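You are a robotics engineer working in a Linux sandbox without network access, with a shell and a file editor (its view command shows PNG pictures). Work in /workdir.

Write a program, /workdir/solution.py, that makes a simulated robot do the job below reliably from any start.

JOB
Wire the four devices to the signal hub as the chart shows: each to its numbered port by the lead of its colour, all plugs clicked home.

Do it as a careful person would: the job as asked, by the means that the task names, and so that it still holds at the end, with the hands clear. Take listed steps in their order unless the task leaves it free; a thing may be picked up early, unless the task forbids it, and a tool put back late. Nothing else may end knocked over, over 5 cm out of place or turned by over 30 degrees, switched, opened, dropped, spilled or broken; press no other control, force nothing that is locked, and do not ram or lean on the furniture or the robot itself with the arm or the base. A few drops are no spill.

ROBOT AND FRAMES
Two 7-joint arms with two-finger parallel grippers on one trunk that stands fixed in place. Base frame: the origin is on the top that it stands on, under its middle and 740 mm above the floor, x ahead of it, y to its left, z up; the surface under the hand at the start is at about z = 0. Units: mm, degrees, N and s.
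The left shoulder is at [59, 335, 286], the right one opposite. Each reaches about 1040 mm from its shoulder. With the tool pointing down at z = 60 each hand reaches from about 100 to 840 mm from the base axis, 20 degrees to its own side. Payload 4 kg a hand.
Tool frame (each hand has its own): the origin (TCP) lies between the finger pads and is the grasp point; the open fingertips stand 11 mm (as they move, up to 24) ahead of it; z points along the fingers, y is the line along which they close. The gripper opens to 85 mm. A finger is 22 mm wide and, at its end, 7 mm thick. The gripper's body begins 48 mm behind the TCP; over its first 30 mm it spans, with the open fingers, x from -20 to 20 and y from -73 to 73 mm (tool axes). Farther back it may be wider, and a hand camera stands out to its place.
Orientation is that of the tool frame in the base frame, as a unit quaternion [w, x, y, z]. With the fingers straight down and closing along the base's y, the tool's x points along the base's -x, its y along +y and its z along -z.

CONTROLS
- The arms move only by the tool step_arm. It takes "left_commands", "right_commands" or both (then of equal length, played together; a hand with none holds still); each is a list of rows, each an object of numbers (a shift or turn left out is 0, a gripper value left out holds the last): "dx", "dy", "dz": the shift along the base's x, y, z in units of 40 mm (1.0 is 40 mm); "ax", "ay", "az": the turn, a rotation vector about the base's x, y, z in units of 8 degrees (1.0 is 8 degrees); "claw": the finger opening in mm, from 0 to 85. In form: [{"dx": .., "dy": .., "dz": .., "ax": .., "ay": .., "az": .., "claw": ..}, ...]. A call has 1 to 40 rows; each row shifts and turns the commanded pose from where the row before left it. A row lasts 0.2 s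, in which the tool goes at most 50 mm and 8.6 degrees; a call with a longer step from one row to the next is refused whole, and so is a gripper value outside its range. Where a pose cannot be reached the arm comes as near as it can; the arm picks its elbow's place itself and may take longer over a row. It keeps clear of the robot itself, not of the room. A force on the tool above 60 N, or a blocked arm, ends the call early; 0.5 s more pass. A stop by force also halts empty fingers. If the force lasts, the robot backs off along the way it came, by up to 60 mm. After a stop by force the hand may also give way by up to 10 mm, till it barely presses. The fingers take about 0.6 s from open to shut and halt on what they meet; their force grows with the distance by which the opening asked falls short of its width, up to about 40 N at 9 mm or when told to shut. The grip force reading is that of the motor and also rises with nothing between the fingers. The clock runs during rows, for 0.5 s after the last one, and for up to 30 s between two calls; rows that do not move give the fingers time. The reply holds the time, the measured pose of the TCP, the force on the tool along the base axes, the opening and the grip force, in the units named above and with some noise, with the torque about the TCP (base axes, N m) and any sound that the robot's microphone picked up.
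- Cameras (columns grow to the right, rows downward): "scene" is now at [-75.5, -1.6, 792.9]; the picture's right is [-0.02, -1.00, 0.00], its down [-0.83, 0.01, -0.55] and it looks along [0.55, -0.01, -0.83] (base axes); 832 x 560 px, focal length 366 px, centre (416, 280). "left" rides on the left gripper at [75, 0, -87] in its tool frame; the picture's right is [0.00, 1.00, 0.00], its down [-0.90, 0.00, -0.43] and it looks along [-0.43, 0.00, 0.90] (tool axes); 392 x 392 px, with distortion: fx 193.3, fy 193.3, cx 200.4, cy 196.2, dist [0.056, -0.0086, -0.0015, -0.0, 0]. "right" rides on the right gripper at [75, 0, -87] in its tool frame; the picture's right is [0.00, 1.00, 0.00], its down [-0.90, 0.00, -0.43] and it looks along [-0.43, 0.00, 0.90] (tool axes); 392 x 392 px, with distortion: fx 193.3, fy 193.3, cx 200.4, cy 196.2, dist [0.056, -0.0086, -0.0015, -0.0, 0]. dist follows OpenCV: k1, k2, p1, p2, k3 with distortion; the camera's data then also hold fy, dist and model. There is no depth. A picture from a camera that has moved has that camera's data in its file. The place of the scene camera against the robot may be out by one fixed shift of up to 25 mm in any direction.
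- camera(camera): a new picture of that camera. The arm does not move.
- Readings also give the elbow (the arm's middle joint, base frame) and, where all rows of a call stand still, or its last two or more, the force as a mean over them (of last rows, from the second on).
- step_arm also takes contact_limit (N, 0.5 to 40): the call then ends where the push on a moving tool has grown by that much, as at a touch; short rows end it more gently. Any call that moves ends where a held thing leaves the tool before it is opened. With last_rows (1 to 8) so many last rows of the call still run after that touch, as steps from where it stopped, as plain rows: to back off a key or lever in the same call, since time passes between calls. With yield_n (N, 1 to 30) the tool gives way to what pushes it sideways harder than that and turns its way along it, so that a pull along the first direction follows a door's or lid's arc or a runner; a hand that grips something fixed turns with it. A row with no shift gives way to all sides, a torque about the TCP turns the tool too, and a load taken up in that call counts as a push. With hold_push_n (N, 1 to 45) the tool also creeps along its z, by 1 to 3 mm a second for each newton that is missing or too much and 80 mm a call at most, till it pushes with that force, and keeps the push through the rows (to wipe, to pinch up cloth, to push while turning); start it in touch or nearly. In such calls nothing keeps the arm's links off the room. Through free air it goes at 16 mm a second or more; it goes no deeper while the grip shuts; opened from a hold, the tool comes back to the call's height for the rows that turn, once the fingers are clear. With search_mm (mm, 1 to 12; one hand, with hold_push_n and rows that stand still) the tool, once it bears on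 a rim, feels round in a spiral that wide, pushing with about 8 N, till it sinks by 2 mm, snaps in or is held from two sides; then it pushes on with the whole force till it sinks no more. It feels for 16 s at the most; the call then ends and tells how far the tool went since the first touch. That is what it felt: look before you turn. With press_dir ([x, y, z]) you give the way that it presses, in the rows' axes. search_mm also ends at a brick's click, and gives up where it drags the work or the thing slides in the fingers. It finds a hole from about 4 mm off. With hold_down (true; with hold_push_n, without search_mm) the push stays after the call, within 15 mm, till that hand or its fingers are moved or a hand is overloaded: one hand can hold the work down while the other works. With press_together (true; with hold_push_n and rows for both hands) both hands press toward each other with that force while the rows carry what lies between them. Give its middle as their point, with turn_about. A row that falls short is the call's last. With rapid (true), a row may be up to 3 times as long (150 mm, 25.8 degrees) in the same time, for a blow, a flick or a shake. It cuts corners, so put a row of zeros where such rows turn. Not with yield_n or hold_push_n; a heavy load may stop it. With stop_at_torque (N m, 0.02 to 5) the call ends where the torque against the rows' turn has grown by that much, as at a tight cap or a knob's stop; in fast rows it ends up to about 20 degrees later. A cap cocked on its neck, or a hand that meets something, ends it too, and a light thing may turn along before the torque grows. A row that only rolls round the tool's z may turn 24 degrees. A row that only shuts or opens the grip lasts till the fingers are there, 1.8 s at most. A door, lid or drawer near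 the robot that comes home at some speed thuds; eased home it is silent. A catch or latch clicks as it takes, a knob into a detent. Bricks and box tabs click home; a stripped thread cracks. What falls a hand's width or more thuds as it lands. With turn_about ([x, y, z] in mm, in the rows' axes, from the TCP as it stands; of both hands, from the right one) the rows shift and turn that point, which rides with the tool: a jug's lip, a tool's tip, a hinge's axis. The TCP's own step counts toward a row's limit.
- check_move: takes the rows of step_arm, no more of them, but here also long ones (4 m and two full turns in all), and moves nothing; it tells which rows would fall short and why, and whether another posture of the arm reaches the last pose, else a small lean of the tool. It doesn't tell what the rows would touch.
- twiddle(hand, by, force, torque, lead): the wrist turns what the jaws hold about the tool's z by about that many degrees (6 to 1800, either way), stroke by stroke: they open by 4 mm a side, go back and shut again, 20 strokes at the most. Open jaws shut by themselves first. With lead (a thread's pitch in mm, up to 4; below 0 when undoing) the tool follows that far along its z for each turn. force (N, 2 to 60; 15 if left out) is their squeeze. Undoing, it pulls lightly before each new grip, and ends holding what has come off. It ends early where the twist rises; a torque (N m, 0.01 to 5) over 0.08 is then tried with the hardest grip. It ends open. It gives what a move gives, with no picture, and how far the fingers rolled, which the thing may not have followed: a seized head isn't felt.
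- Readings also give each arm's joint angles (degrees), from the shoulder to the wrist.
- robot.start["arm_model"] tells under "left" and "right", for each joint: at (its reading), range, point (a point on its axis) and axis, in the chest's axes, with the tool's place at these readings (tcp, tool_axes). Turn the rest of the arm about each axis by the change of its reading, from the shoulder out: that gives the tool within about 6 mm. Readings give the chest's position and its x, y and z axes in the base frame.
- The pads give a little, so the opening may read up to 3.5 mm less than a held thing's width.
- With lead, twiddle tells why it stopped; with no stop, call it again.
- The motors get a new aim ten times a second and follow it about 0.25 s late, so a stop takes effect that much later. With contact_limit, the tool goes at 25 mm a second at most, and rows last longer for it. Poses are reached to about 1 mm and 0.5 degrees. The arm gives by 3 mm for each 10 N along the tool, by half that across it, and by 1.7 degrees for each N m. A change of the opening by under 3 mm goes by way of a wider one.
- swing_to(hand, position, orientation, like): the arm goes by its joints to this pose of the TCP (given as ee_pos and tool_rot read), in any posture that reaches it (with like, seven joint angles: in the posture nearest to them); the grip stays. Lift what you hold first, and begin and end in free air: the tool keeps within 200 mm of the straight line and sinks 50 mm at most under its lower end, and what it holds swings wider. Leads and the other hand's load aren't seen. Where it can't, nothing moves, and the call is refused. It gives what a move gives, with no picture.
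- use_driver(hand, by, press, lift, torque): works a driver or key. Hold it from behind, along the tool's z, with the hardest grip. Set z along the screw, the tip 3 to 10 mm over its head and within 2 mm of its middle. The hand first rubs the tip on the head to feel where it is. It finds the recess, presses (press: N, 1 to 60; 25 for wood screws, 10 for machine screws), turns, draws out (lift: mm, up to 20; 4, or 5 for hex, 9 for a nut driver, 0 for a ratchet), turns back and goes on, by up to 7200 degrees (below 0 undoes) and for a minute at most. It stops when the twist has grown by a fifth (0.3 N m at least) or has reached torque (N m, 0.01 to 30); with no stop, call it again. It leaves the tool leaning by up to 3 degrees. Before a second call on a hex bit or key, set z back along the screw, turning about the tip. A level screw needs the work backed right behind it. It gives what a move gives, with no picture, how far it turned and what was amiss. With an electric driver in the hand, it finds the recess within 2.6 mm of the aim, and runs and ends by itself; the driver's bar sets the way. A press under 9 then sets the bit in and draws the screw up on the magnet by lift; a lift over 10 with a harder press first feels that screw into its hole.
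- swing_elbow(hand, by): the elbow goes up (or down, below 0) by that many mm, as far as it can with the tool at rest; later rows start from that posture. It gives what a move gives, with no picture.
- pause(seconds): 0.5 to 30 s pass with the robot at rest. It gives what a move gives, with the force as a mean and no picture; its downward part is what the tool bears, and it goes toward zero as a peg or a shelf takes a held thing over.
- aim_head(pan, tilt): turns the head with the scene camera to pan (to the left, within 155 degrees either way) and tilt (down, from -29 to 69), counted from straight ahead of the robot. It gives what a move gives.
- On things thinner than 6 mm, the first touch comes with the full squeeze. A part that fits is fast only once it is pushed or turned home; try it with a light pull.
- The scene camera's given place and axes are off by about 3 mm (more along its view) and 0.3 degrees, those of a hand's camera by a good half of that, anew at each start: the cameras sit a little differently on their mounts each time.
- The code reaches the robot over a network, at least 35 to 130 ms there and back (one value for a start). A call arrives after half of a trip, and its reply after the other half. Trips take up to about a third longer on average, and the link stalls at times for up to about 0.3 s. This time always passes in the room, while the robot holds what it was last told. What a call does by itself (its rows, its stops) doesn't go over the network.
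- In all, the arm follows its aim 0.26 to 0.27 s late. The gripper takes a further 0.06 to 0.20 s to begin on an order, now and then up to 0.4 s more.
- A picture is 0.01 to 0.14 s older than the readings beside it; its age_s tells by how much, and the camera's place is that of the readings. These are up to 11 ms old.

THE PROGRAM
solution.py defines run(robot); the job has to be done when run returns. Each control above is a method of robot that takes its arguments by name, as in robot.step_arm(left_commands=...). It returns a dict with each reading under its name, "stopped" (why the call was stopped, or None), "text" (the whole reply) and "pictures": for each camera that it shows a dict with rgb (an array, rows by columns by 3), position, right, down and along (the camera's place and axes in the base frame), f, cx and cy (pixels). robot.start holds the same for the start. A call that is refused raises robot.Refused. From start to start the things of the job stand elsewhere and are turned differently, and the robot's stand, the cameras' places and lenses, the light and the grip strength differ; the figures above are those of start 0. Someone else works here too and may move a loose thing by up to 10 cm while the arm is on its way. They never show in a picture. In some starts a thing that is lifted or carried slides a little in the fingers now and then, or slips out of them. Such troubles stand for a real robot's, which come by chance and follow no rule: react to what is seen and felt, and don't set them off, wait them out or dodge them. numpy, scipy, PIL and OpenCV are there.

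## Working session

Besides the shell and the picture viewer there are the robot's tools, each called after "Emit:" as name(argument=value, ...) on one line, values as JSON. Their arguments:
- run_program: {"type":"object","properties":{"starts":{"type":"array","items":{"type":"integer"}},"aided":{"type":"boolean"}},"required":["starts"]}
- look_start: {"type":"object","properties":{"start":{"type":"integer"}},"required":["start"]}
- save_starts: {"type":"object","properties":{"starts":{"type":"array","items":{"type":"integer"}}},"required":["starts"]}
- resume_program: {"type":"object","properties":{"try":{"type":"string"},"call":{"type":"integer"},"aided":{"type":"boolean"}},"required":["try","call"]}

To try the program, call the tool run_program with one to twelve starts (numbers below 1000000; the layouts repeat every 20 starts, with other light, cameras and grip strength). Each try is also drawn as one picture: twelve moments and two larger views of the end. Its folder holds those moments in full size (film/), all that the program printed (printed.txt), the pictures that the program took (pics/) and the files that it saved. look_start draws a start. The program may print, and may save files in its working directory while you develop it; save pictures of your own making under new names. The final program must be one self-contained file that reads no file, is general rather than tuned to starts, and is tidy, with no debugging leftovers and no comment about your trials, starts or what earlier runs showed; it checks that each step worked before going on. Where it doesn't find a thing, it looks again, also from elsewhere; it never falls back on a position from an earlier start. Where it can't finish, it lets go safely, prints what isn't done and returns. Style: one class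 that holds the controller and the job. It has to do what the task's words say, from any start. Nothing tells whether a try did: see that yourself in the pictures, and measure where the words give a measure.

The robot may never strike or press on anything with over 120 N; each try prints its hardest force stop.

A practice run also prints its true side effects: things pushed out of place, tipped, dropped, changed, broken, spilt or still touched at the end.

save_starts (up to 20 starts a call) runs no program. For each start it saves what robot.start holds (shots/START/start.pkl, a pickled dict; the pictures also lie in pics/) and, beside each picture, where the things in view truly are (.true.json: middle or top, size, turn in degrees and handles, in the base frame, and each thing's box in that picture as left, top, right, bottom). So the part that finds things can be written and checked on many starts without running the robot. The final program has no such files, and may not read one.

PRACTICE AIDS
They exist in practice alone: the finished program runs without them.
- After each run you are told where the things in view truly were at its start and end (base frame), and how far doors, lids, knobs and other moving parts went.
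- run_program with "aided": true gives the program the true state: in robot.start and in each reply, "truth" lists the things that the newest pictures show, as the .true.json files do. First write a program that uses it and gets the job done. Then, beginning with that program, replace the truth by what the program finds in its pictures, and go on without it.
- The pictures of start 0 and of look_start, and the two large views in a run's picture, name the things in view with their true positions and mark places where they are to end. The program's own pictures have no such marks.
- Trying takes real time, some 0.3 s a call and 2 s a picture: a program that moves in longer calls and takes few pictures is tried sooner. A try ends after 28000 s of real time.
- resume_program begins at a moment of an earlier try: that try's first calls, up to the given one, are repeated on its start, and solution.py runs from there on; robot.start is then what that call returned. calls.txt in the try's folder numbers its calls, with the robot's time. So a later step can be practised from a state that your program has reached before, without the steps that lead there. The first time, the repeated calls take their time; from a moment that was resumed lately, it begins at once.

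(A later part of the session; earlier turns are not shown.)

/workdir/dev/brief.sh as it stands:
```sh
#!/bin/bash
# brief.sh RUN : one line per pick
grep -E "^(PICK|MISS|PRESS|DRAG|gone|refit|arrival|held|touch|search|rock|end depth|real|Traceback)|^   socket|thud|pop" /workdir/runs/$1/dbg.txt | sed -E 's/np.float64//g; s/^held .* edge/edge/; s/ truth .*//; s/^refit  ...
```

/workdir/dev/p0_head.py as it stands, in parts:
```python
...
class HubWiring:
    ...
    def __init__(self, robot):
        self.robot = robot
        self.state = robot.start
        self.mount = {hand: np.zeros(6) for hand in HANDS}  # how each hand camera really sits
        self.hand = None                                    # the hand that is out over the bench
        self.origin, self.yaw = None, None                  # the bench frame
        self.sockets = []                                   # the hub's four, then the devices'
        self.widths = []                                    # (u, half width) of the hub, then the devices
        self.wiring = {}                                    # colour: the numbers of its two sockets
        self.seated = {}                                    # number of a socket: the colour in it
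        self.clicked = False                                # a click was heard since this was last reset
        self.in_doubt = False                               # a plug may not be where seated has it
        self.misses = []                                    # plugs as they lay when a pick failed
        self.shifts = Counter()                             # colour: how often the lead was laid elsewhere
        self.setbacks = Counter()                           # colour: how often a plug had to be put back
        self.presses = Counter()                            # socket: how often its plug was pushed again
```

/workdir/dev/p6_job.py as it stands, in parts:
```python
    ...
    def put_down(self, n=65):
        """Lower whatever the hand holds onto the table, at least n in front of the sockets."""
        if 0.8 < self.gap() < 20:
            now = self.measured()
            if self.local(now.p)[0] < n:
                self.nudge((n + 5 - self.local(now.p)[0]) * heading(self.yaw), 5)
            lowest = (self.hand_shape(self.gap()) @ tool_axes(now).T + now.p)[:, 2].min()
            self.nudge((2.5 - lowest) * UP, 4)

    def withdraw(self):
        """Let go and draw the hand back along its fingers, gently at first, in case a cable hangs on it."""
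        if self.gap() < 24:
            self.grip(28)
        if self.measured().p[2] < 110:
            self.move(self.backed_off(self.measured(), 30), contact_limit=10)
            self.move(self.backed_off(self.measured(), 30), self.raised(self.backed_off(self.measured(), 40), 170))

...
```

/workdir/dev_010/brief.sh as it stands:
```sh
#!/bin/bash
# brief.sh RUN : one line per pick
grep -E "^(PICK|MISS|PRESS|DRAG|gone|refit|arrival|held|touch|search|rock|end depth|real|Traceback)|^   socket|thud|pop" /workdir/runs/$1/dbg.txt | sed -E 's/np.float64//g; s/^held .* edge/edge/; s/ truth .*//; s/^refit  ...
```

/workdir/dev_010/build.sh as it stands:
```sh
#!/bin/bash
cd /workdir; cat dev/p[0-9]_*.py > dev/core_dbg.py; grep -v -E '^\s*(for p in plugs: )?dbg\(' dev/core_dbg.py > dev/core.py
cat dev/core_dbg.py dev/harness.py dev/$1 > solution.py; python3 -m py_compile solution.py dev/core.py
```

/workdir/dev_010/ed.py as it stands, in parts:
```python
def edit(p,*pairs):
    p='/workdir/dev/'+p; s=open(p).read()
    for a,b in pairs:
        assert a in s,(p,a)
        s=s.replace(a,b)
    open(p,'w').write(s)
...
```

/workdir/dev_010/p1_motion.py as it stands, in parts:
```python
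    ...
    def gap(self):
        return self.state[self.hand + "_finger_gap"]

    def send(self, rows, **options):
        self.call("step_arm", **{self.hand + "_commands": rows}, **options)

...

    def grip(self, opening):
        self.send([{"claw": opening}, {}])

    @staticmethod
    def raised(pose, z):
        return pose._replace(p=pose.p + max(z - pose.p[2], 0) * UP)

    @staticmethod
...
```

Emit:
run_program(starts=[18,16,1,6,10,14], aided=true)

```text
start 18: the program ran to its end; ended at 461 s after 238 calls; force stops 0; side effects: none; picture: runs/011_start18/film.png
truly, at the start (base frame, mm): yellow lead middle [605.0, -48.0, 3.0]; yellow plug middle [487.0, 6.0, 8.0], turned -124.0 degrees; yellow plug middle [511.0, 40.0, 8.0], turned -124.0 degrees; green lead middle [638.0, -180.0, 3.0]; green plug middle [542.0, -93.0, 8.0], turned 39.0 degrees; green plug middle [574.0, -68.0, 8.0], turned 40.0 degrees; blue lead middle [432.0, 231.0, 3.0]; blue plug middle [471.0, 108.0, 8.0], turned 27.0 degrees; blue plug middle [508.0, 127.0, 8.0], turned -153.0 degrees; red lead middle [229.0, 159.0, 3.0]; red plug middle [334.0, 80.0, 8.0], turned -104.0 degrees; red plug middle [344.0, 120.0, 8.0], turned 76.0 degrees; wiring chart middle [228.0, -185.0, 133.0], turned 129.0 degrees
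truly, at the end (base frame, mm): yellow lead middle [610.0, -61.0, 24.0]; yellow plug middle [562.0, -188.0, 45.0], turned -45.0 degrees; yellow plug middle [482.0, -108.0, 45.0], turned -54.0 degrees; green lead middle [590.0, -101.0, 32.0]; green plug middle [646.0, -272.0, 45.0], turned -49.0 degrees; green plug middle [419.0, -45.0, 45.0], turned 134.0 degrees; blue lead middle [460.0, 78.0, 24.0]; blue plug middle [307.0, 67.0, 45.0], turned 156.0 degrees; blue plug middle [451.0, -76.0, 46.0], turned 132.0 degrees; red lead middle [382.0, 141.0, 35.0]; red plug middle [226.0, 148.0, 46.0], turned -37.0 degrees; red plug middle [387.0, -13.0, 45.0], turned 138.0 degrees
All four devices are wired as the chart shows.
8 seated 0 misses {'red': 2} {} {}

start 16: the program ran to its end; ended at 512 s after 269 calls; force stops 0; side effects: none; picture: runs/011_start16/film.png
truly, at the start (base frame, mm): yellow lead middle [571.0, -124.0, 3.0]; yellow plug middle [497.0, -18.0, 8.0], turned -154.0 degrees; yellow plug middle [535.0, 0.0, 8.0], turned -154.0 degrees; green lead middle [429.0, -280.0, 3.0]; green plug middle [448.0, -150.0, 8.0], turned -34.0 degrees; green plug middle [483.0, -173.0, 8.0], turned -34.0 degrees; blue lead middle [559.0, 205.0, 3.0]; blue plug middle [551.0, 76.0, 8.0], turned -2.0 degrees; blue plug middle [593.0, 81.0, 8.0], turned 8.0 degrees; red lead middle [494.0, 274.0, 3.0]; red plug middle [456.0, 150.0, 8.0], turned 171.0 degrees; red plug middle [496.0, 146.0, 8.0], turned -7.0 degrees; wiring chart middle [188.0, 18.0, 133.0], turned 95.0 degrees
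truly, at the end (base frame, mm): yellow lead middle [538.0, -131.0, 21.0]; yellow plug middle [415.0, -180.0, 45.0], turned 107.0 degrees; yellow plug middle [415.0, -68.0, 45.0], turned 79.0 degrees; green lead middle [501.0, -136.0, 29.0]; green plug middle [415.0, -300.0, 45.0], turned -88.0 degrees; green plug middle [415.0, 22.0, 45.0], turned 87.0 degrees; blue lead middle [530.0, 81.0, 25.0]; blue plug middle [415.0, 180.0, 45.0], turned 79.0 degrees; blue plug middle [415.0, -22.0, 45.0], turned 84.0 degrees; red lead middle [526.0, 183.0, 24.0]; red plug middle [415.0, 295.0, 45.0], turned -88.0 degrees; red plug middle [415.0, 68.0, 46.0], turned -70.0 degrees
All four devices are wired as the chart shows.
8 seated 0 misses {'yellow': 1, 'green': 2} {} {}

start 1: the program ran to its end; ended at 468 s after 224 calls; force stops 0; side effects: none; picture: runs/011_start1/film.png
truly, at the start (base frame, mm): yellow lead middle [567.0, -317.0, 3.0]; yellow plug middle [545.0, -190.0, 8.0], turned -180.0 degrees; yellow plug middle [587.0, -190.0, 8.0], turned -179.0 degrees; green lead middle [495.0, -332.0, 3.0]; green plug middle [454.0, -209.0, 8.0], turned 9.0 degrees; green plug middle [495.0, -202.0, 8.0], turned 9.0 degrees; blue lead middle [525.0, 141.0, 6.0]; blue plug middle [537.0, 18.0, 9.0], turned 35.0 degrees; blue plug middle [574.0, 23.0, 8.0], turned -156.0 degrees; red lead middle [530.0, 114.0, 4.0]; red plug middle [456.0, 10.0, 8.0], turned 158.0 degrees; red plug middle [498.0, -14.0, 8.0], turned 155.0 degrees; wiring chart middle [159.0, -32.0, 133.0], turned 89.0 degrees
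truly, at the end (base frame, mm): yellow lead middle [539.0, -227.0, 26.0]; yellow plug middle [415.0, -280.0, 46.0], turned 96.0 degrees; yellow plug middle [415.0, -168.0, 46.0], turned 95.0 degrees; green lead middle [503.0, -239.0, 26.0]; green plug middle [415.0, -400.0, 45.0], turned -90.0 degrees; green plug middle [415.0, -78.0, 46.0], turned 110.0 degrees; blue lead middle [530.0, -21.0, 22.0]; blue plug middle [415.0, 80.0, 45.0], turned -88.0 degrees; blue plug middle [415.0, -122.0, 45.0], turned 78.0 degrees; red lead middle [526.0, 82.0, 25.0]; red plug middle [415.0, 195.0, 45.0], turned 86.0 degrees; red plug middle [415.0, -32.0, 45.0], turned 83.0 degrees
All four devices are wired as the chart shows.
8 seated 0 misses {'yellow': 1} {} {}

start 6: the program ran to its end; ended at 480 s after 234 calls; force stops 0; side effects: none; picture: runs/011_start6/film.png
truly, at the start (base frame, mm): yellow lead middle [514.0, -138.0, 4.0]; yellow plug middle [460.0, -18.0, 8.0], turned -171.0 degrees; yellow plug middle [502.0, -14.0, 8.0], turned 6.0 degrees; green lead middle [548.0, -211.0, 3.0]; green plug middle [512.0, -87.0, 8.0], turned -173.0 degrees; green plug middle [553.0, -82.0, 8.0], turned 7.0 degrees; blue lead middle [647.0, 236.0, 0.0]; blue plug middle [571.0, 132.0, 8.0], turned 153.0 degrees; blue plug middle [608.0, 112.0, 8.0], turned 153.0 degrees; red lead middle [520.0, 201.0, 3.0]; red plug middle [481.0, 78.0, 8.0], turned 172.0 degrees; red plug middle [522.0, 72.0, 8.0], turned -8.0 degrees; wiring chart middle [174.0, 24.0, 133.0], turned 92.0 degrees
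truly, at the end (base frame, mm): yellow lead middle [536.0, -114.0, 23.0]; yellow plug middle [415.0, -180.0, 45.0], turned -90.0 degrees; yellow plug middle [415.0, -67.0, 45.0], turned -92.0 degrees; green lead middle [499.0, -140.0, 28.0]; green plug middle [415.0, -300.0, 45.0], turned 93.0 degrees; green plug middle [415.0, 22.0, 45.0], turned 85.0 degrees; blue lead middle [530.0, 82.0, 25.0]; blue plug middle [415.0, 180.0, 46.0], turned 89.0 degrees; blue plug middle [415.0, -22.0, 46.0], turned 87.0 degrees; red lead middle [526.0, 181.0, 23.0]; red plug middle [415.0, 295.0, 45.0], turned 94.0 degrees; red plug middle [415.0, 68.0, 45.0], turned -103.0 degrees
All four devices are wired as the chart shows.
8 seated 0 misses {'yellow': 1} {} {}

start 10: the program ran to its end; ended at 462 s after 231 calls; force stops 0; side effects: none; picture: runs/011_start10/film.png
truly, at the start (base frame, mm): yellow lead middle [515.0, -137.0, 3.0]; yellow plug middle [474.0, -12.0, 8.0], turned 175.0 degrees; yellow plug middle [515.0, -16.0, 8.0], turned 175.0 degrees; green lead middle [502.0, -299.0, 3.0]; green plug middle [456.0, -179.0, 8.0], turned 12.0 degrees; green plug middle [497.0, -170.0, 8.0], turned -163.0 degrees; blue lead middle [624.0, 230.0, 3.0]; blue plug middle [570.0, 113.0, 8.0], turned 165.0 degrees; blue plug middle [610.0, 102.0, 8.0], turned 165.0 degrees; red lead middle [548.0, 222.0, 3.0]; red plug middle [463.0, 125.0, 8.0], turned 148.0 degrees; red plug middle [498.0, 103.0, 8.0], turned -32.0 degrees; wiring chart middle [202.0, 0.0, 133.0], turned 87.0 degrees
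truly, at the end (base frame, mm): yellow lead middle [536.0, -111.0, 23.0]; yellow plug middle [415.0, -180.0, 46.0], turned -98.0 degrees; yellow plug middle [415.0, -68.0, 45.0], turned 113.0 degrees; green lead middle [504.0, -137.0, 30.0]; green plug middle [415.0, -300.0, 45.0], turned -95.0 degrees; green plug middle [415.0, 22.0, 45.0], turned 85.0 degrees; blue lead middle [530.0, 81.0, 24.0]; blue plug middle [415.0, 180.0, 45.0], turned 88.0 degrees; blue plug middle [415.0, -22.0, 45.0], turned 88.0 degrees; red lead middle [526.0, 183.0, 25.0]; red plug middle [415.0, 295.0, 46.0], turned 75.0 degrees; red plug middle [415.0, 68.0, 46.0], turned 86.0 degrees
All four devices are wired as the chart shows.
8 seated 0 misses {'yellow': 1} {} {}

start 14: the program ran to its end; ended at 568 s after 262 calls; force stops 0; side effects: none; picture: runs/011_start14/film.png
truly, at the start (base frame, mm): yellow lead middle [360.0, -279.0, 3.0]; yellow plug middle [413.0, -160.0, 8.0], turned 147.0 degrees; yellow plug middle [448.0, -184.0, 8.0], turned 147.0 degrees; green lead middle [399.0, -83.0, 3.0]; green plug middle [498.0, 0.0, 8.0], turned -60.0 degrees; green plug middle [519.0, -36.0, 8.0], turned -60.0 degrees; blue lead middle [732.0, 186.0, 5.0]; blue plug middle [657.0, 81.0, 8.0], turned 138.0 degrees; blue plug middle [694.0, 63.0, 8.0], turned 152.0 degrees; red lead middle [666.0, 164.0, 3.0]; red plug middle [540.0, 138.0, 8.0], turned -69.0 degrees; red plug middle [555.0, 98.0, 8.0], turned -72.0 degrees; wiring chart middle [297.0, 274.0, 133.0], turned 53.0 degrees
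truly, at the end (base frame, mm): yellow lead middle [432.0, -117.0, 26.0]; yellow plug middle [307.0, -67.0, 45.0], turned 44.0 degrees; yellow plug middle [387.0, 13.0, 45.0], turned 46.0 degrees; green lead middle [399.0, -100.0, 24.0]; green plug middle [451.0, 76.0, 45.0], turned 39.0 degrees; blue lead middle [573.0, 36.0, 24.0]; blue plug middle [562.0, 188.0, 45.0], turned 45.0 degrees; blue plug middle [419.0, 44.0, 45.0], turned 43.0 degrees; red lead middle [636.0, 110.0, 25.0]; red plug middle [643.0, 269.0, 45.0], turned -131.0 degrees; red plug middle [482.0, 108.0, 45.0], turned -106.0 degrees; wiring chart middle [297.0, 274.0, 133.0], turned 53.0 degrees
All four devices are wired as the chart shows.
8 seated 1 misses {'red': 1, 'blue': 1} {} {}
```

```bash
cd /workdir/dev && for s in 18 16 1 6 10 14; do echo "== $s"; ./brief.sh 011_start$s; done
```

```text
== 18
PICK green [ 66. -106. 8.] to 7 [ 23. -300. 45.] 3.6 right 14 -7 32|m0.93 pitch 0/0.|arrival 1.3|edge -0.5|touch 7.8|end 13.0 True
PICK yellow [99. 1. 8.] to 6 [ 22. -180. 45.] 3.3 right 20 0 32|m0.9 pitch 0/0.|arrival 0.8|edge 1.0|touch 7.4|end 12.3 True
PICK green [ 107. -111. 8.] to 2 [22. 23. 45.] 0.9 right 20 0 32|m0.92 pitch 0/0.|arrival 1.1|edge -0.5|touch 7.8|end 12.8 True
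PICK yellow [143. 2. 8.] to 0 [ 22. -68. 45.] 0.5 right 20 0 32|m0.91 pitch 0/0.|arrival 0.8|edge 0.25|touch 7.7|end 12.3 True
PICK red [ 74. 197. 8.] to None [134. 197. 8.] 6.0 right 20 0 32|m0.87 pitch 0/0.|arrival 0.5
PICK red [ 38. 175. 8.] to None [ 81. 133. 8.] 9.3 right 20 0 32.5|m0.87 pitch 0/0.|arrival 0.3
PICK red [ 78. 136. 8.] to 5 [ 23. 295. 45.] 2.3 right 20 7 32|m0.93 pitch 0/0.|arrival 1.2|edge 0.0|touch 8.8|end 13.9 True
PICK red [171. 184. 8.] to 3 [22. 68. 45.] 10.7 right 27 -7 25|m0.9 pitch 0/0.|arrival 1.2|edge -1.75|touch 8.6|end 13.1 True
PICK blue [162. 100. 8.] to 4 [ 22. 180. 44.] 3.6 right 14 0 32|m0.93 pitch 0/0.|arrival 1.2|edge -1.0|touch 8.2|end 13.4 True
PICK blue [202. 77. 8.] to 1 [ 22. -23. 45.] 1.0 right 20 0 32|m0.93 pitch 0/0.|arrival 1.9|edge -0.5|touch 8.1|end 13.4 True
s5 1.75|s3 1.0|s6 1.25|s0 1.25|s7 0.5|s2 0.5|s4 0.0|s1 0.25
real 735 cpu 40|
== 16
PICK red [ 58. 158. 8.] to 4 [ 22. 295. 45.] 3.0 left 20 7 32|m0.93 pitch 0/0.|arrival 2.2|edge 0.25|touch 8.2|end 13.2 True
PICK red [104. 185. 8.] to 3 [22. 68. 45.] 5.0 left 20 0 32|m0.91 pitch 0/0.|arrival 1.1|edge 0.75|touch 8.2|end 12.4 True
PICK blue [150. 82. 8.] to 5 [ 22. 180. 45.] 3.2 left 20 0 32|m0.93 pitch 0/0.|arrival 1.2|edge 2.75|touch 8.8|end 13.5 True
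PICK yellow [ 99. -25. 8.] to None [ 99. -85. 8.] 4.6 right 20 0 32|m0.89 pitch 0/0.|arrival 0.6
PICK green [ 79. -179. 8.] to None [ 139. -179. 8.] 6.0 right 20 0 32|m0.77 pitch 0/0.|arrival 2.3
PICK green [ 44. -156. 8.] to None [ 79. -156. 8.] 8.5 right 27 0 32|m0.75 pitch 0/0.|arrival 1.1
PICK green [ 76. -156. 8.] to 7 [ 22. -300. 45.] 2.2 right 20 -7 32|m0.89 pitch 0/0.|arrival 1.7|edge 0.5|touch 8.4|end 14.1 True
PICK green [ 144. -193. 8.] to 2 [22. 22. 45.] 6.8 right 20 0 32|m0.89 pitch 0/0.|arrival 1.0|edge 0.5|touch 8.4|end 13.9 True
PICK yellow [ 88. -79. 8.] to 6 [ 23. -180. 46.] 3.0 right 20 0 32|m0.9 pitch 0/0.|arrival 0.8|edge 1.25|touch 8.1|end 13.1 True
PICK yellow [139. -7. 8.] to 0 [ 22. -68. 45.] 3.2 right 20 0 25|m0.89 pitch 0/0.|arrival 1.7|edge 0.75|touch 8.0|end 13.3 True
PICK blue [178. 21. 8.] to 1 [ 22. -23. 45.] 0.7 left 20 0 32|m0.92 pitch 0/0.|arrival 1.0|edge 1.25|touch 8.6|end 13.7 True
s4 2.0|s3 1.5|s6 2.5|s0 1.75|s7 0.75|s2 1.25|s5 0.5|s1 1.0
real 784 cpu 41|
== 1
PICK green [ 54. -116. 8.] to 6 [ 22. -300. 45.] 2.6 right 20 -7 32|m0.9 pitch 0/0.|arrival 0.9|edge 0.25|touch 7.9|end 12.6 True
PICK red [ 58. 117. 8.] to 5 [ 21. 295. 45.] 2.6 left 27 0 32|m0.89 pitch 0/0.|arrival 0.9|edge 0.75|touch 8.5|end 13.5 True
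PICK blue [162. 136. 8.] to 4 [ 22. 180. 46.] 3.9 left 20 0 32|m0.91 pitch 0/0.|arrival 2.0|edge 2.5|touch 4.0|search 15.0|end 15.0 True
PICK red [106. 118. 8.] to 3 [22. 67. 45.] 2.0 left 20 0 32|m0.91 pitch 0/0.|arrival 1.0|edge 0.75|touch 8.9|end 13.8 True
PICK blue [200. 56. 8.] to 1 [ 22. -22. 45.] 0.6 left 14 0 32|m0.92 pitch 0/0.|arrival 0.9|edge 2.5|touch 2.4|search 14.4|end 14.4 True
PICK yellow [144. -96. 8.] to None [144. -1. 8.] 5.8 right 20 0 32|m0.91 pitch 0/0.|arrival 2.5
PICK green [ 112. -139. 8.] to 2 [22. 22. 45.] 3.5 right 20 0 32|m0.89 pitch 0/0.|arrival 2.2|edge 0.0|touch 7.8|end 12.9 True
PICK yellow [146. -4. 8.] to 7 [ 22. -180. 45.] 3.0 right 20 0 32|m0.91 pitch 0/0.|arrival 1.4|edge 0.5|touch 7.5|end 12.8 True
PICK yellow [204. 35. 8.] to 0 [ 22. -67. 45.] 0.3 right 20 0 32|m0.89 pitch 0/0.|arrival 0.5|edge 1.0|touch 7.9|end 13.0 True
s5 0.5|s3 1.25|s7 1.25|s0 1.25|s6 -0.5|s2 0.75|s4 -0.25|s1 0.25
real 780 cpu 40|
== 6
PICK red [81. 86. 8.] to 5 [ 23. 294. 45.] 1.8 left 20 0 32|m0.92 pitch 0/0.|arrival 2.7|edge -0.5|touch 8.7|end 14.5 True
PICK blue [177. 137. 8.] to 4 [ 22. 180. 45.] 3.3 left 20 0 32|m0.92 pitch 0/0.|arrival 1.0|edge -0.75|touch 3.0|search 13.3|end 13.3 True
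PICK red [129. 112. 8.] to 3 [22. 67. 45.] 0.6 left 20 0 32|m0.92 pitch 0/0.|arrival 1.6|edge 0.5|touch 6.8|end 12.7 True
PICK green [112. -93. 8.] to 7 [ 23. -300. 45.] 4.6 right 20 7 25|m0.89 pitch 0/0.|arrival 0.9|edge 0.5|touch 6.1|end 12.3 True
PICK blue [203. 55. 8.] to 1 [ 22. -23. 45.] 2.9 left 20 0 32|m0.92 pitch 0/0.|arrival 0.7|edge -0.5|touch 8.2|rock 4 True|end 13.6 True
PICK yellow [ 69. -73. 8.] to 6 [ 22. -180. 44.] 3.7 right 20 0 32|m0.9 pitch 0/0.|arrival 1.9|edge 0.75|touch 5.9|end 10.8 True
PICK yellow [119. -99. 8.] to None [186. -32. 8.] 5.1 right 20 0 25|m0.89 pitch 0/0.|arrival 2.2
PICK green [122. -43. 8.] to 2 [22. 22. 45.] 0.2 right 20 0 32|m0.89 pitch 0/0.|arrival 0.5|edge -0.75|touch 7.0|end 12.2 True
PICK yellow [186. -55. 8.] to 0 [ 22. -67. 44.] 0.0 right 20 0 32|m0.89 pitch 0/0.|arrival 2.7|edge 1.0|touch 6.3|end 11.5 True
s5 1.75|s3 1.25|s6 1.25|s0 1.0|s7 1.25|s2 0.25|s4 0.5|s1 0.25
real 788 cpu 44|
== 10
PICK red [ 67. 130. 8.] to 4 [ 22. 295. 45.] 1.8 left 20 0 32|m0.92 pitch 0/0.|arrival 1.6|edge 2.0|touch 7.3|end 12.7 True
PICK green [ 56. -186. 8.] to 6 [ 22. -300. 45.] 3.0 right 27 0 32|m0.87 pitch 0/0.|arrival 0.9|edge 0.0|touch 7.8|end 13.2 True
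PICK yellow [114. -25. 8.] to None [174. -25. 8.] 4.0 right 20 0 32|m0.88 pitch 0/0.|arrival 0.9
PICK blue [176. 121. 8.] to 5 [ 22. 180. 45.] 6.4 left 20 0 32|m0.92 pitch 0/0.|arrival 1.6|edge 0.25|touch 8.3|end 13.4 True
PICK red [112. 141. 8.] to 3 [22. 67. 45.] 0.3 left 20 0 32|m0.92 pitch 0/0.|arrival 1.0|edge -0.5|touch 8.0|end 12.7 True
PICK green [ 100. -198. 8.] to 2 [22. 22. 45.] 8.9 right 20 0 25|m0.89 pitch 0/0.|arrival 1.0|edge -1.5|touch 7.9|end 13.4 True
PICK yellow [ 73. -22. 8.] to 7 [ 22. -180. 45.] 5.7 right 20 0 25|m0.89 pitch 0/0.|arrival 1.7|edge 1.75|touch 7.3|end 12.5 True
PICK yellow [167. -56. 8.] to 0 [ 22. -67. 45.] 0.0 right 20 0 32|m0.89 pitch 0/0.|arrival 1.4|edge 1.0|touch 7.9|end 13.1 True
PICK blue [206. 54. 8.] to 1 [ 22. -23. 45.] 0.7 left 20 0 32|m0.94 pitch 0/0.|arrival 1.1|edge 2.0|touch 8.7|end 13.2 True
s4 1.75|s3 1.0|s7 1.0|s0 1.0|s6 0.75|s2 0.5|s5 1.0|s1 1.0
real 747 cpu 40|
== 14
PICK green [99. -4. 8.] to 6 [ 22. -300. 45.] 1.7 left 20 0 32|m0.9 pitch 0/0.|arrival 1.1|edge -1.5|touch 8.9|end 14.2 True
PICK red [ 76. 119. 8.] to None [111. 119. 8.] 4.9 left 20 0 32|m0.91 pitch 0/0.|arrival 1.4
PICK red [ 37. 136. 8.] to 4 [ 22. 295. 45.] 7.5 left 14 7 40.0|m0.93 pitch 0/0.|arrival 1.7|edge 1.5|touch 6.6|end 11.9 True
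PICK green [ 137. -165. 8.] to 2 [22. 23. 45.] 8.1 right 20 0 40.0|m0.88 pitch 0/0.|arrival 1.3|MISS|!!thud #110
PICK green [ 96. -153. 8.] to 2 [22. 23. 45.] 0.9 right 20 0 32|m0.91 pitch 0/0.|arrival 1.4|edge 0.0|touch 7.7|end 13.4 True
PICK yellow [ 191. -196. 8.] to 7 [ 22. -180. 45.] 4.3 right 20 0 25|m0.87 pitch 0/0.|arrival 1.1|edge 0.75|touch 6.1|end 11.3 True
PICK yellow [ 199. -102. 8.] to 0 [ 22. -68. 45.] 1.3 left 20 0 32|m0.89 pitch 0/0.|arrival 1.2|edge 0.75|touch 6.9|end 12.3 True
PICK blue [164. 197. 8.] to None [104. 197. 8.] 8.2 left 20 0 25|m0.84 pitch 0/0.|arrival 1.1
PICK blue [110. 198. 8.] to 5 [ 22. 180. 45.] 7.7 left 14 0 32|m0.91 pitch 0/0.|arrival 2.7|edge -0.5|touch 7.9|end 13.3 True
PICK red [122. 141. 8.] to 3 [22. 68. 45.] 2.1 left 14 0 32|m0.93 pitch 0/0.|arrival 2.0|edge 1.75|touch 7.0|end 12.2 True
PICK blue [211. 60. 8.] to 1 [ 22. -22. 45.] 2.0 left 14 -7 32|m0.93 pitch 0/0.|arrival 0.5|edge -1.25|touch 9.0|end 13.9 True
s4 0.5|s3 1.0|s7 0.25|s0 0.5|s6 0.0|s2 0.0|s5 -0.25|s1 -0.25
real 897 cpu 91|
```

View /workdir/runs/011_start14/film.png

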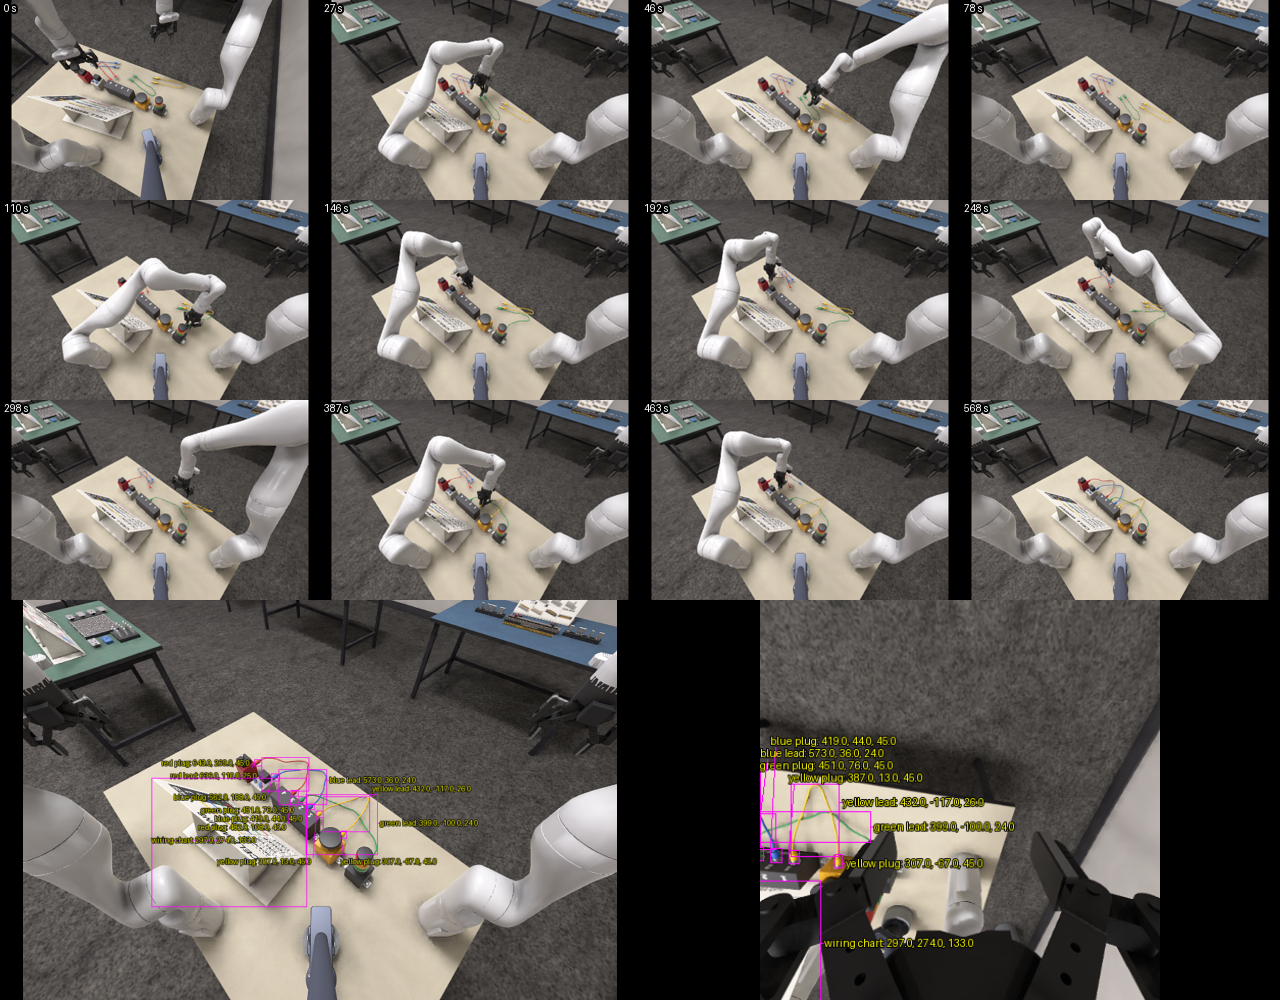

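```bash
cd /workdir/dev && grep -n -E "#(9[6-9]|10[0-9]|11[0-6]) |^PICK green \[ 137|^replan|^refit|^MISS" ../runs/011_start14/dbg.txt | sed -n 5,45p | cut -c1-230; grep -n -B14 "^PICK green \[ 137" ../runs/011_start14/dbg.txt | cut -c1-200 | grep -E "plug|option"
```

```text
146:refit 0.93 [-0.9 -0.1  0. ] 0 [ 0.1  0.7  0.  -0.3  0. ]
147:replan (np.float64(7.0), 14, 7, 40.0)
169:  [pic 26] #96 look_over_table 
170:  #97 t208 step_ l go/look_over_table p[133, -149, 191] q[47, 45, -12, 61, 8, 78, -12] F[0.2, -0.5, -0.9] g85.3  
171:  [pic 27] #98 look_over_table 
184:PICK green [ 137. -165.    8.] to 2 [22. 23. 45.] 8.1 right 20 0 40.0
185:  #99 t222 step_ l park/go/approach/handle p[131, -150, 370] q[49, 41, -12, 36, 8, 104, -11] F[0.3, 0.1, -0.2] g85.3  
186:  #100 t226 swing l park/go/approach/handle p[-377, 300, 400] q[-32, 9, 4, 80, -1, 92, 1] F[0.6, -0.2, -0.7] g85.3  
187:  #101 t230 step_ r go/approach/handle p[161, -180, 93] q[-9, 32, -23, 117, -14, 33, -78] F[-0.2, -0.5, -0.4] g54.4  
188:  [pic 28] #102 look_again/handle 
189:refit 0.88 [-0.9 -0.6  0. ] 0 [-0.4  0.1  0.   0.3  0. ]
190:replan (np.float64(4.7), 20, 0, 40.0)
191:  #103 t232 step_ r grasp/handle p[150, -175, 54] q[-6, 38, -23, 119, -15, 25, -77] F[-0.4, -0.3, -0.6] g39.9  
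192:  #104 t234 step_ r settle/grasp/handle p[151, -174, 54] q[-6, 38, -23, 119, -15, 26, -77] F[-0.3, 0.5, 0.4] g39.9  
193:  #105 t235 step_ r settle/grasp/handle p[150, -173, 54] q[-6, 38, -23, 119, -15, 26, -77] F[0.0, 0.3, 0.2] g39.9  
194:  #106 t236 step_ r grasp/handle p[141, -168, 28] q[-3, 42, -22, 120, -15, 21, -78] F[0.4, 0.3, -0.4] g39.9  
196:  #107 t238 step_ r grip/grasp/handle p[141, -168, 28] q[-3, 41, -22, 120, -15, 21, -78] F[-0.1, -0.6, 0.0] g24.3  stopped in row 2 (right hand): the held thing left the tool; the commanded pose is now the measured one
197:MISS
198:  #108 t240 step_ r withdraw p[149, -173, 56] q[-5, 37, -22, 119, -15, 26, -78] F[-0.6, -0.8, 0.1] g23.9  
199:  #109 t242 step_ r withdraw p[161, -180, 171] q[-7, 22, -21, 112, -16, 48, -80] F[0.2, 0.1, -0.3] g23.9  
200:  #110 t244 step_ r go/look_over_table p[132, -151, 192] q[10, 23, -24, 103, 8, 57, -81] F[0.0, 0.4, 0.0] g85.2 thud, thud 
201:  [pic 29] #111 look_over_table 
202:  #112 t246 step_ r go/look_over_table p[199, -4, 216] q[8, 46, -23, 59, 1, 83, -71] F[0.8, 0.4, 0.1] g85.2  
203:  [pic 30] #113 look_over_table 
204:  #114 t248 step_ r go/look_over_table p[98, 152, 192] q[40, 66, -11, 17, 17, 97, -88] F[0.5, 0.0, -0.5] g85.2  
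205:  [pic 31] #115 look_over_table 
219:  #116 t260 step_ r go/approach/handle p[118, -175, 96] q[-2, 28, -22, 125, -22, 23, -89] F[0.3, 1.5, 0.5] g46.3  
221:refit 0.91 [-0.7 -0.3  0. ] 0 [ 0.3  0.4  0.  -0.7  0. ]
222:replan (np.float64(0.5), 20, 0, 32)
260:refit 0.87 [-0.8 -1.2  0. ] 0 [-0.4  0.2  0.  -1.9  0. ]
261:replan (np.float64(1.2), 20, 0, 25)
297:refit 0.89 [ 0.2 -1.2  0. ] 0 [-0.1 -0.7  0.  -0.3  0. ]
298:replan (np.float64(0.6), 20, 0, 32)
331:refit 0.84 [-0.2 -1.2  0. ] 0 [0.3 0.8 0.  0.2 0. ]
332:replan (np.float64(3.4), 20, 0, 25)
358:refit 0.91 [-0.6 -0.3  0. ] 0 [ 0.5 -0.5  0.  -0.1  0. ]
359:replan (np.float64(1.9), 14, 0, 32)
389:refit 0.93 [-0.9 -0.6  0. ] 0 [ 0.3 -0.1  0.  -1.   0. ]
390:replan (np.float64(1.2), 14, 0, 32)
420:refit 0.93 [-0.7 -0.6  0. ] 0 [ 1.3  0.1  0.  -0.6  0. ]
421:replan (np.float64(2.0), 14, -7, 32)
172-  plug red [122. 140.   8.] -112 0 0.88 [-0.9  0.1  0.  -0.3  0. ]
173-  plug yellow [ 200. -168.    8.] 112 0 0.88 [ 0.7 -0.2  0.   0.7  0. ]
174-  plug yellow [ 166. -187.    8.] 122 0 0.86 [ 0.2 -0.3  0.   1.1  0. ]
175-  plug green [ 137. -165.    8.] 117 0 0.88 [ 0.5 -0.5  0.   0.5  0. ]
176-  plug blue [198. 192.   8.] -100 0 0.9 [-0.3  0.6  0.   0.1  0. ]
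177-  plug blue [164. 197.   8.] -101 0 0.87 [-0.5 -0.1  0.  -0.1  0. ]
178-   option red [122. 140.   8.] [(3, 14.5, 1.2)] trouble 1.2 []
179-   option yellow [ 200. -168.    8.] [(0, 10.0, 1.7), (7, 16.9, 1.7)] trouble 0.4 []
180-   option yellow [ 166. -187.    8.] [(7, 9.8, 7.0), (0, 17.1, 7.0)] trouble 9.6 [(3.0, ('Pick', 5.4)), (8.8, ('Drag', 2.1))]
181-   option green [ 137. -165.    8.] [(2, 3.1, 5.0)] trouble 5.0 []
182-   option blue [198. 192.   8.] [(1, 10.0, None), (5, 18.4, None)] trouble 7.9 [(3.0, ('Pick', 6.0)), (9.4, ('Drag', 1.7))]
183-   option blue [164. 197.   8.] [(5, 5.7, 12.0), (1, 22.7, 11.9)] trouble 18.6 [(3.0, ('Pick', 5.2)), (8.8, ('Drag', 2.3))]
```

```bash
cd /workdir/dev && python3 - <<'EOF'
from ed import *
edit('p0_head.py',('''        self.origin, self.yaw = None, None ''','''        self.squeezing = False                              # its fingers were last told to shut
        self.origin, self.yaw = None, None '''))
edit('p1_motion.py',('''    def grip(self, opening):
        self.send([{"claw": opening}, {}])
''','''    def grip(self, opening):
        self.squeezing = opening == 0
        for _ in range(3):
            self.send([{"claw": opening}, {}])
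            if not self.state["stopped"]:
                break
'''))
edit('p6_job.py',('''        if 0.8 < self.gap() < 20:
            now''','''        if self.squeezing and self.gap() > 0.8:
            now'''),
('''        if self.gap() < 24:
            self.grip(28)
''','''        if self.squeezing:
            self.grip(min(max(self.gap() + 10, 28), 85))
'''))
EOF
./build.sh t2.py
```

```text
(no output)
```

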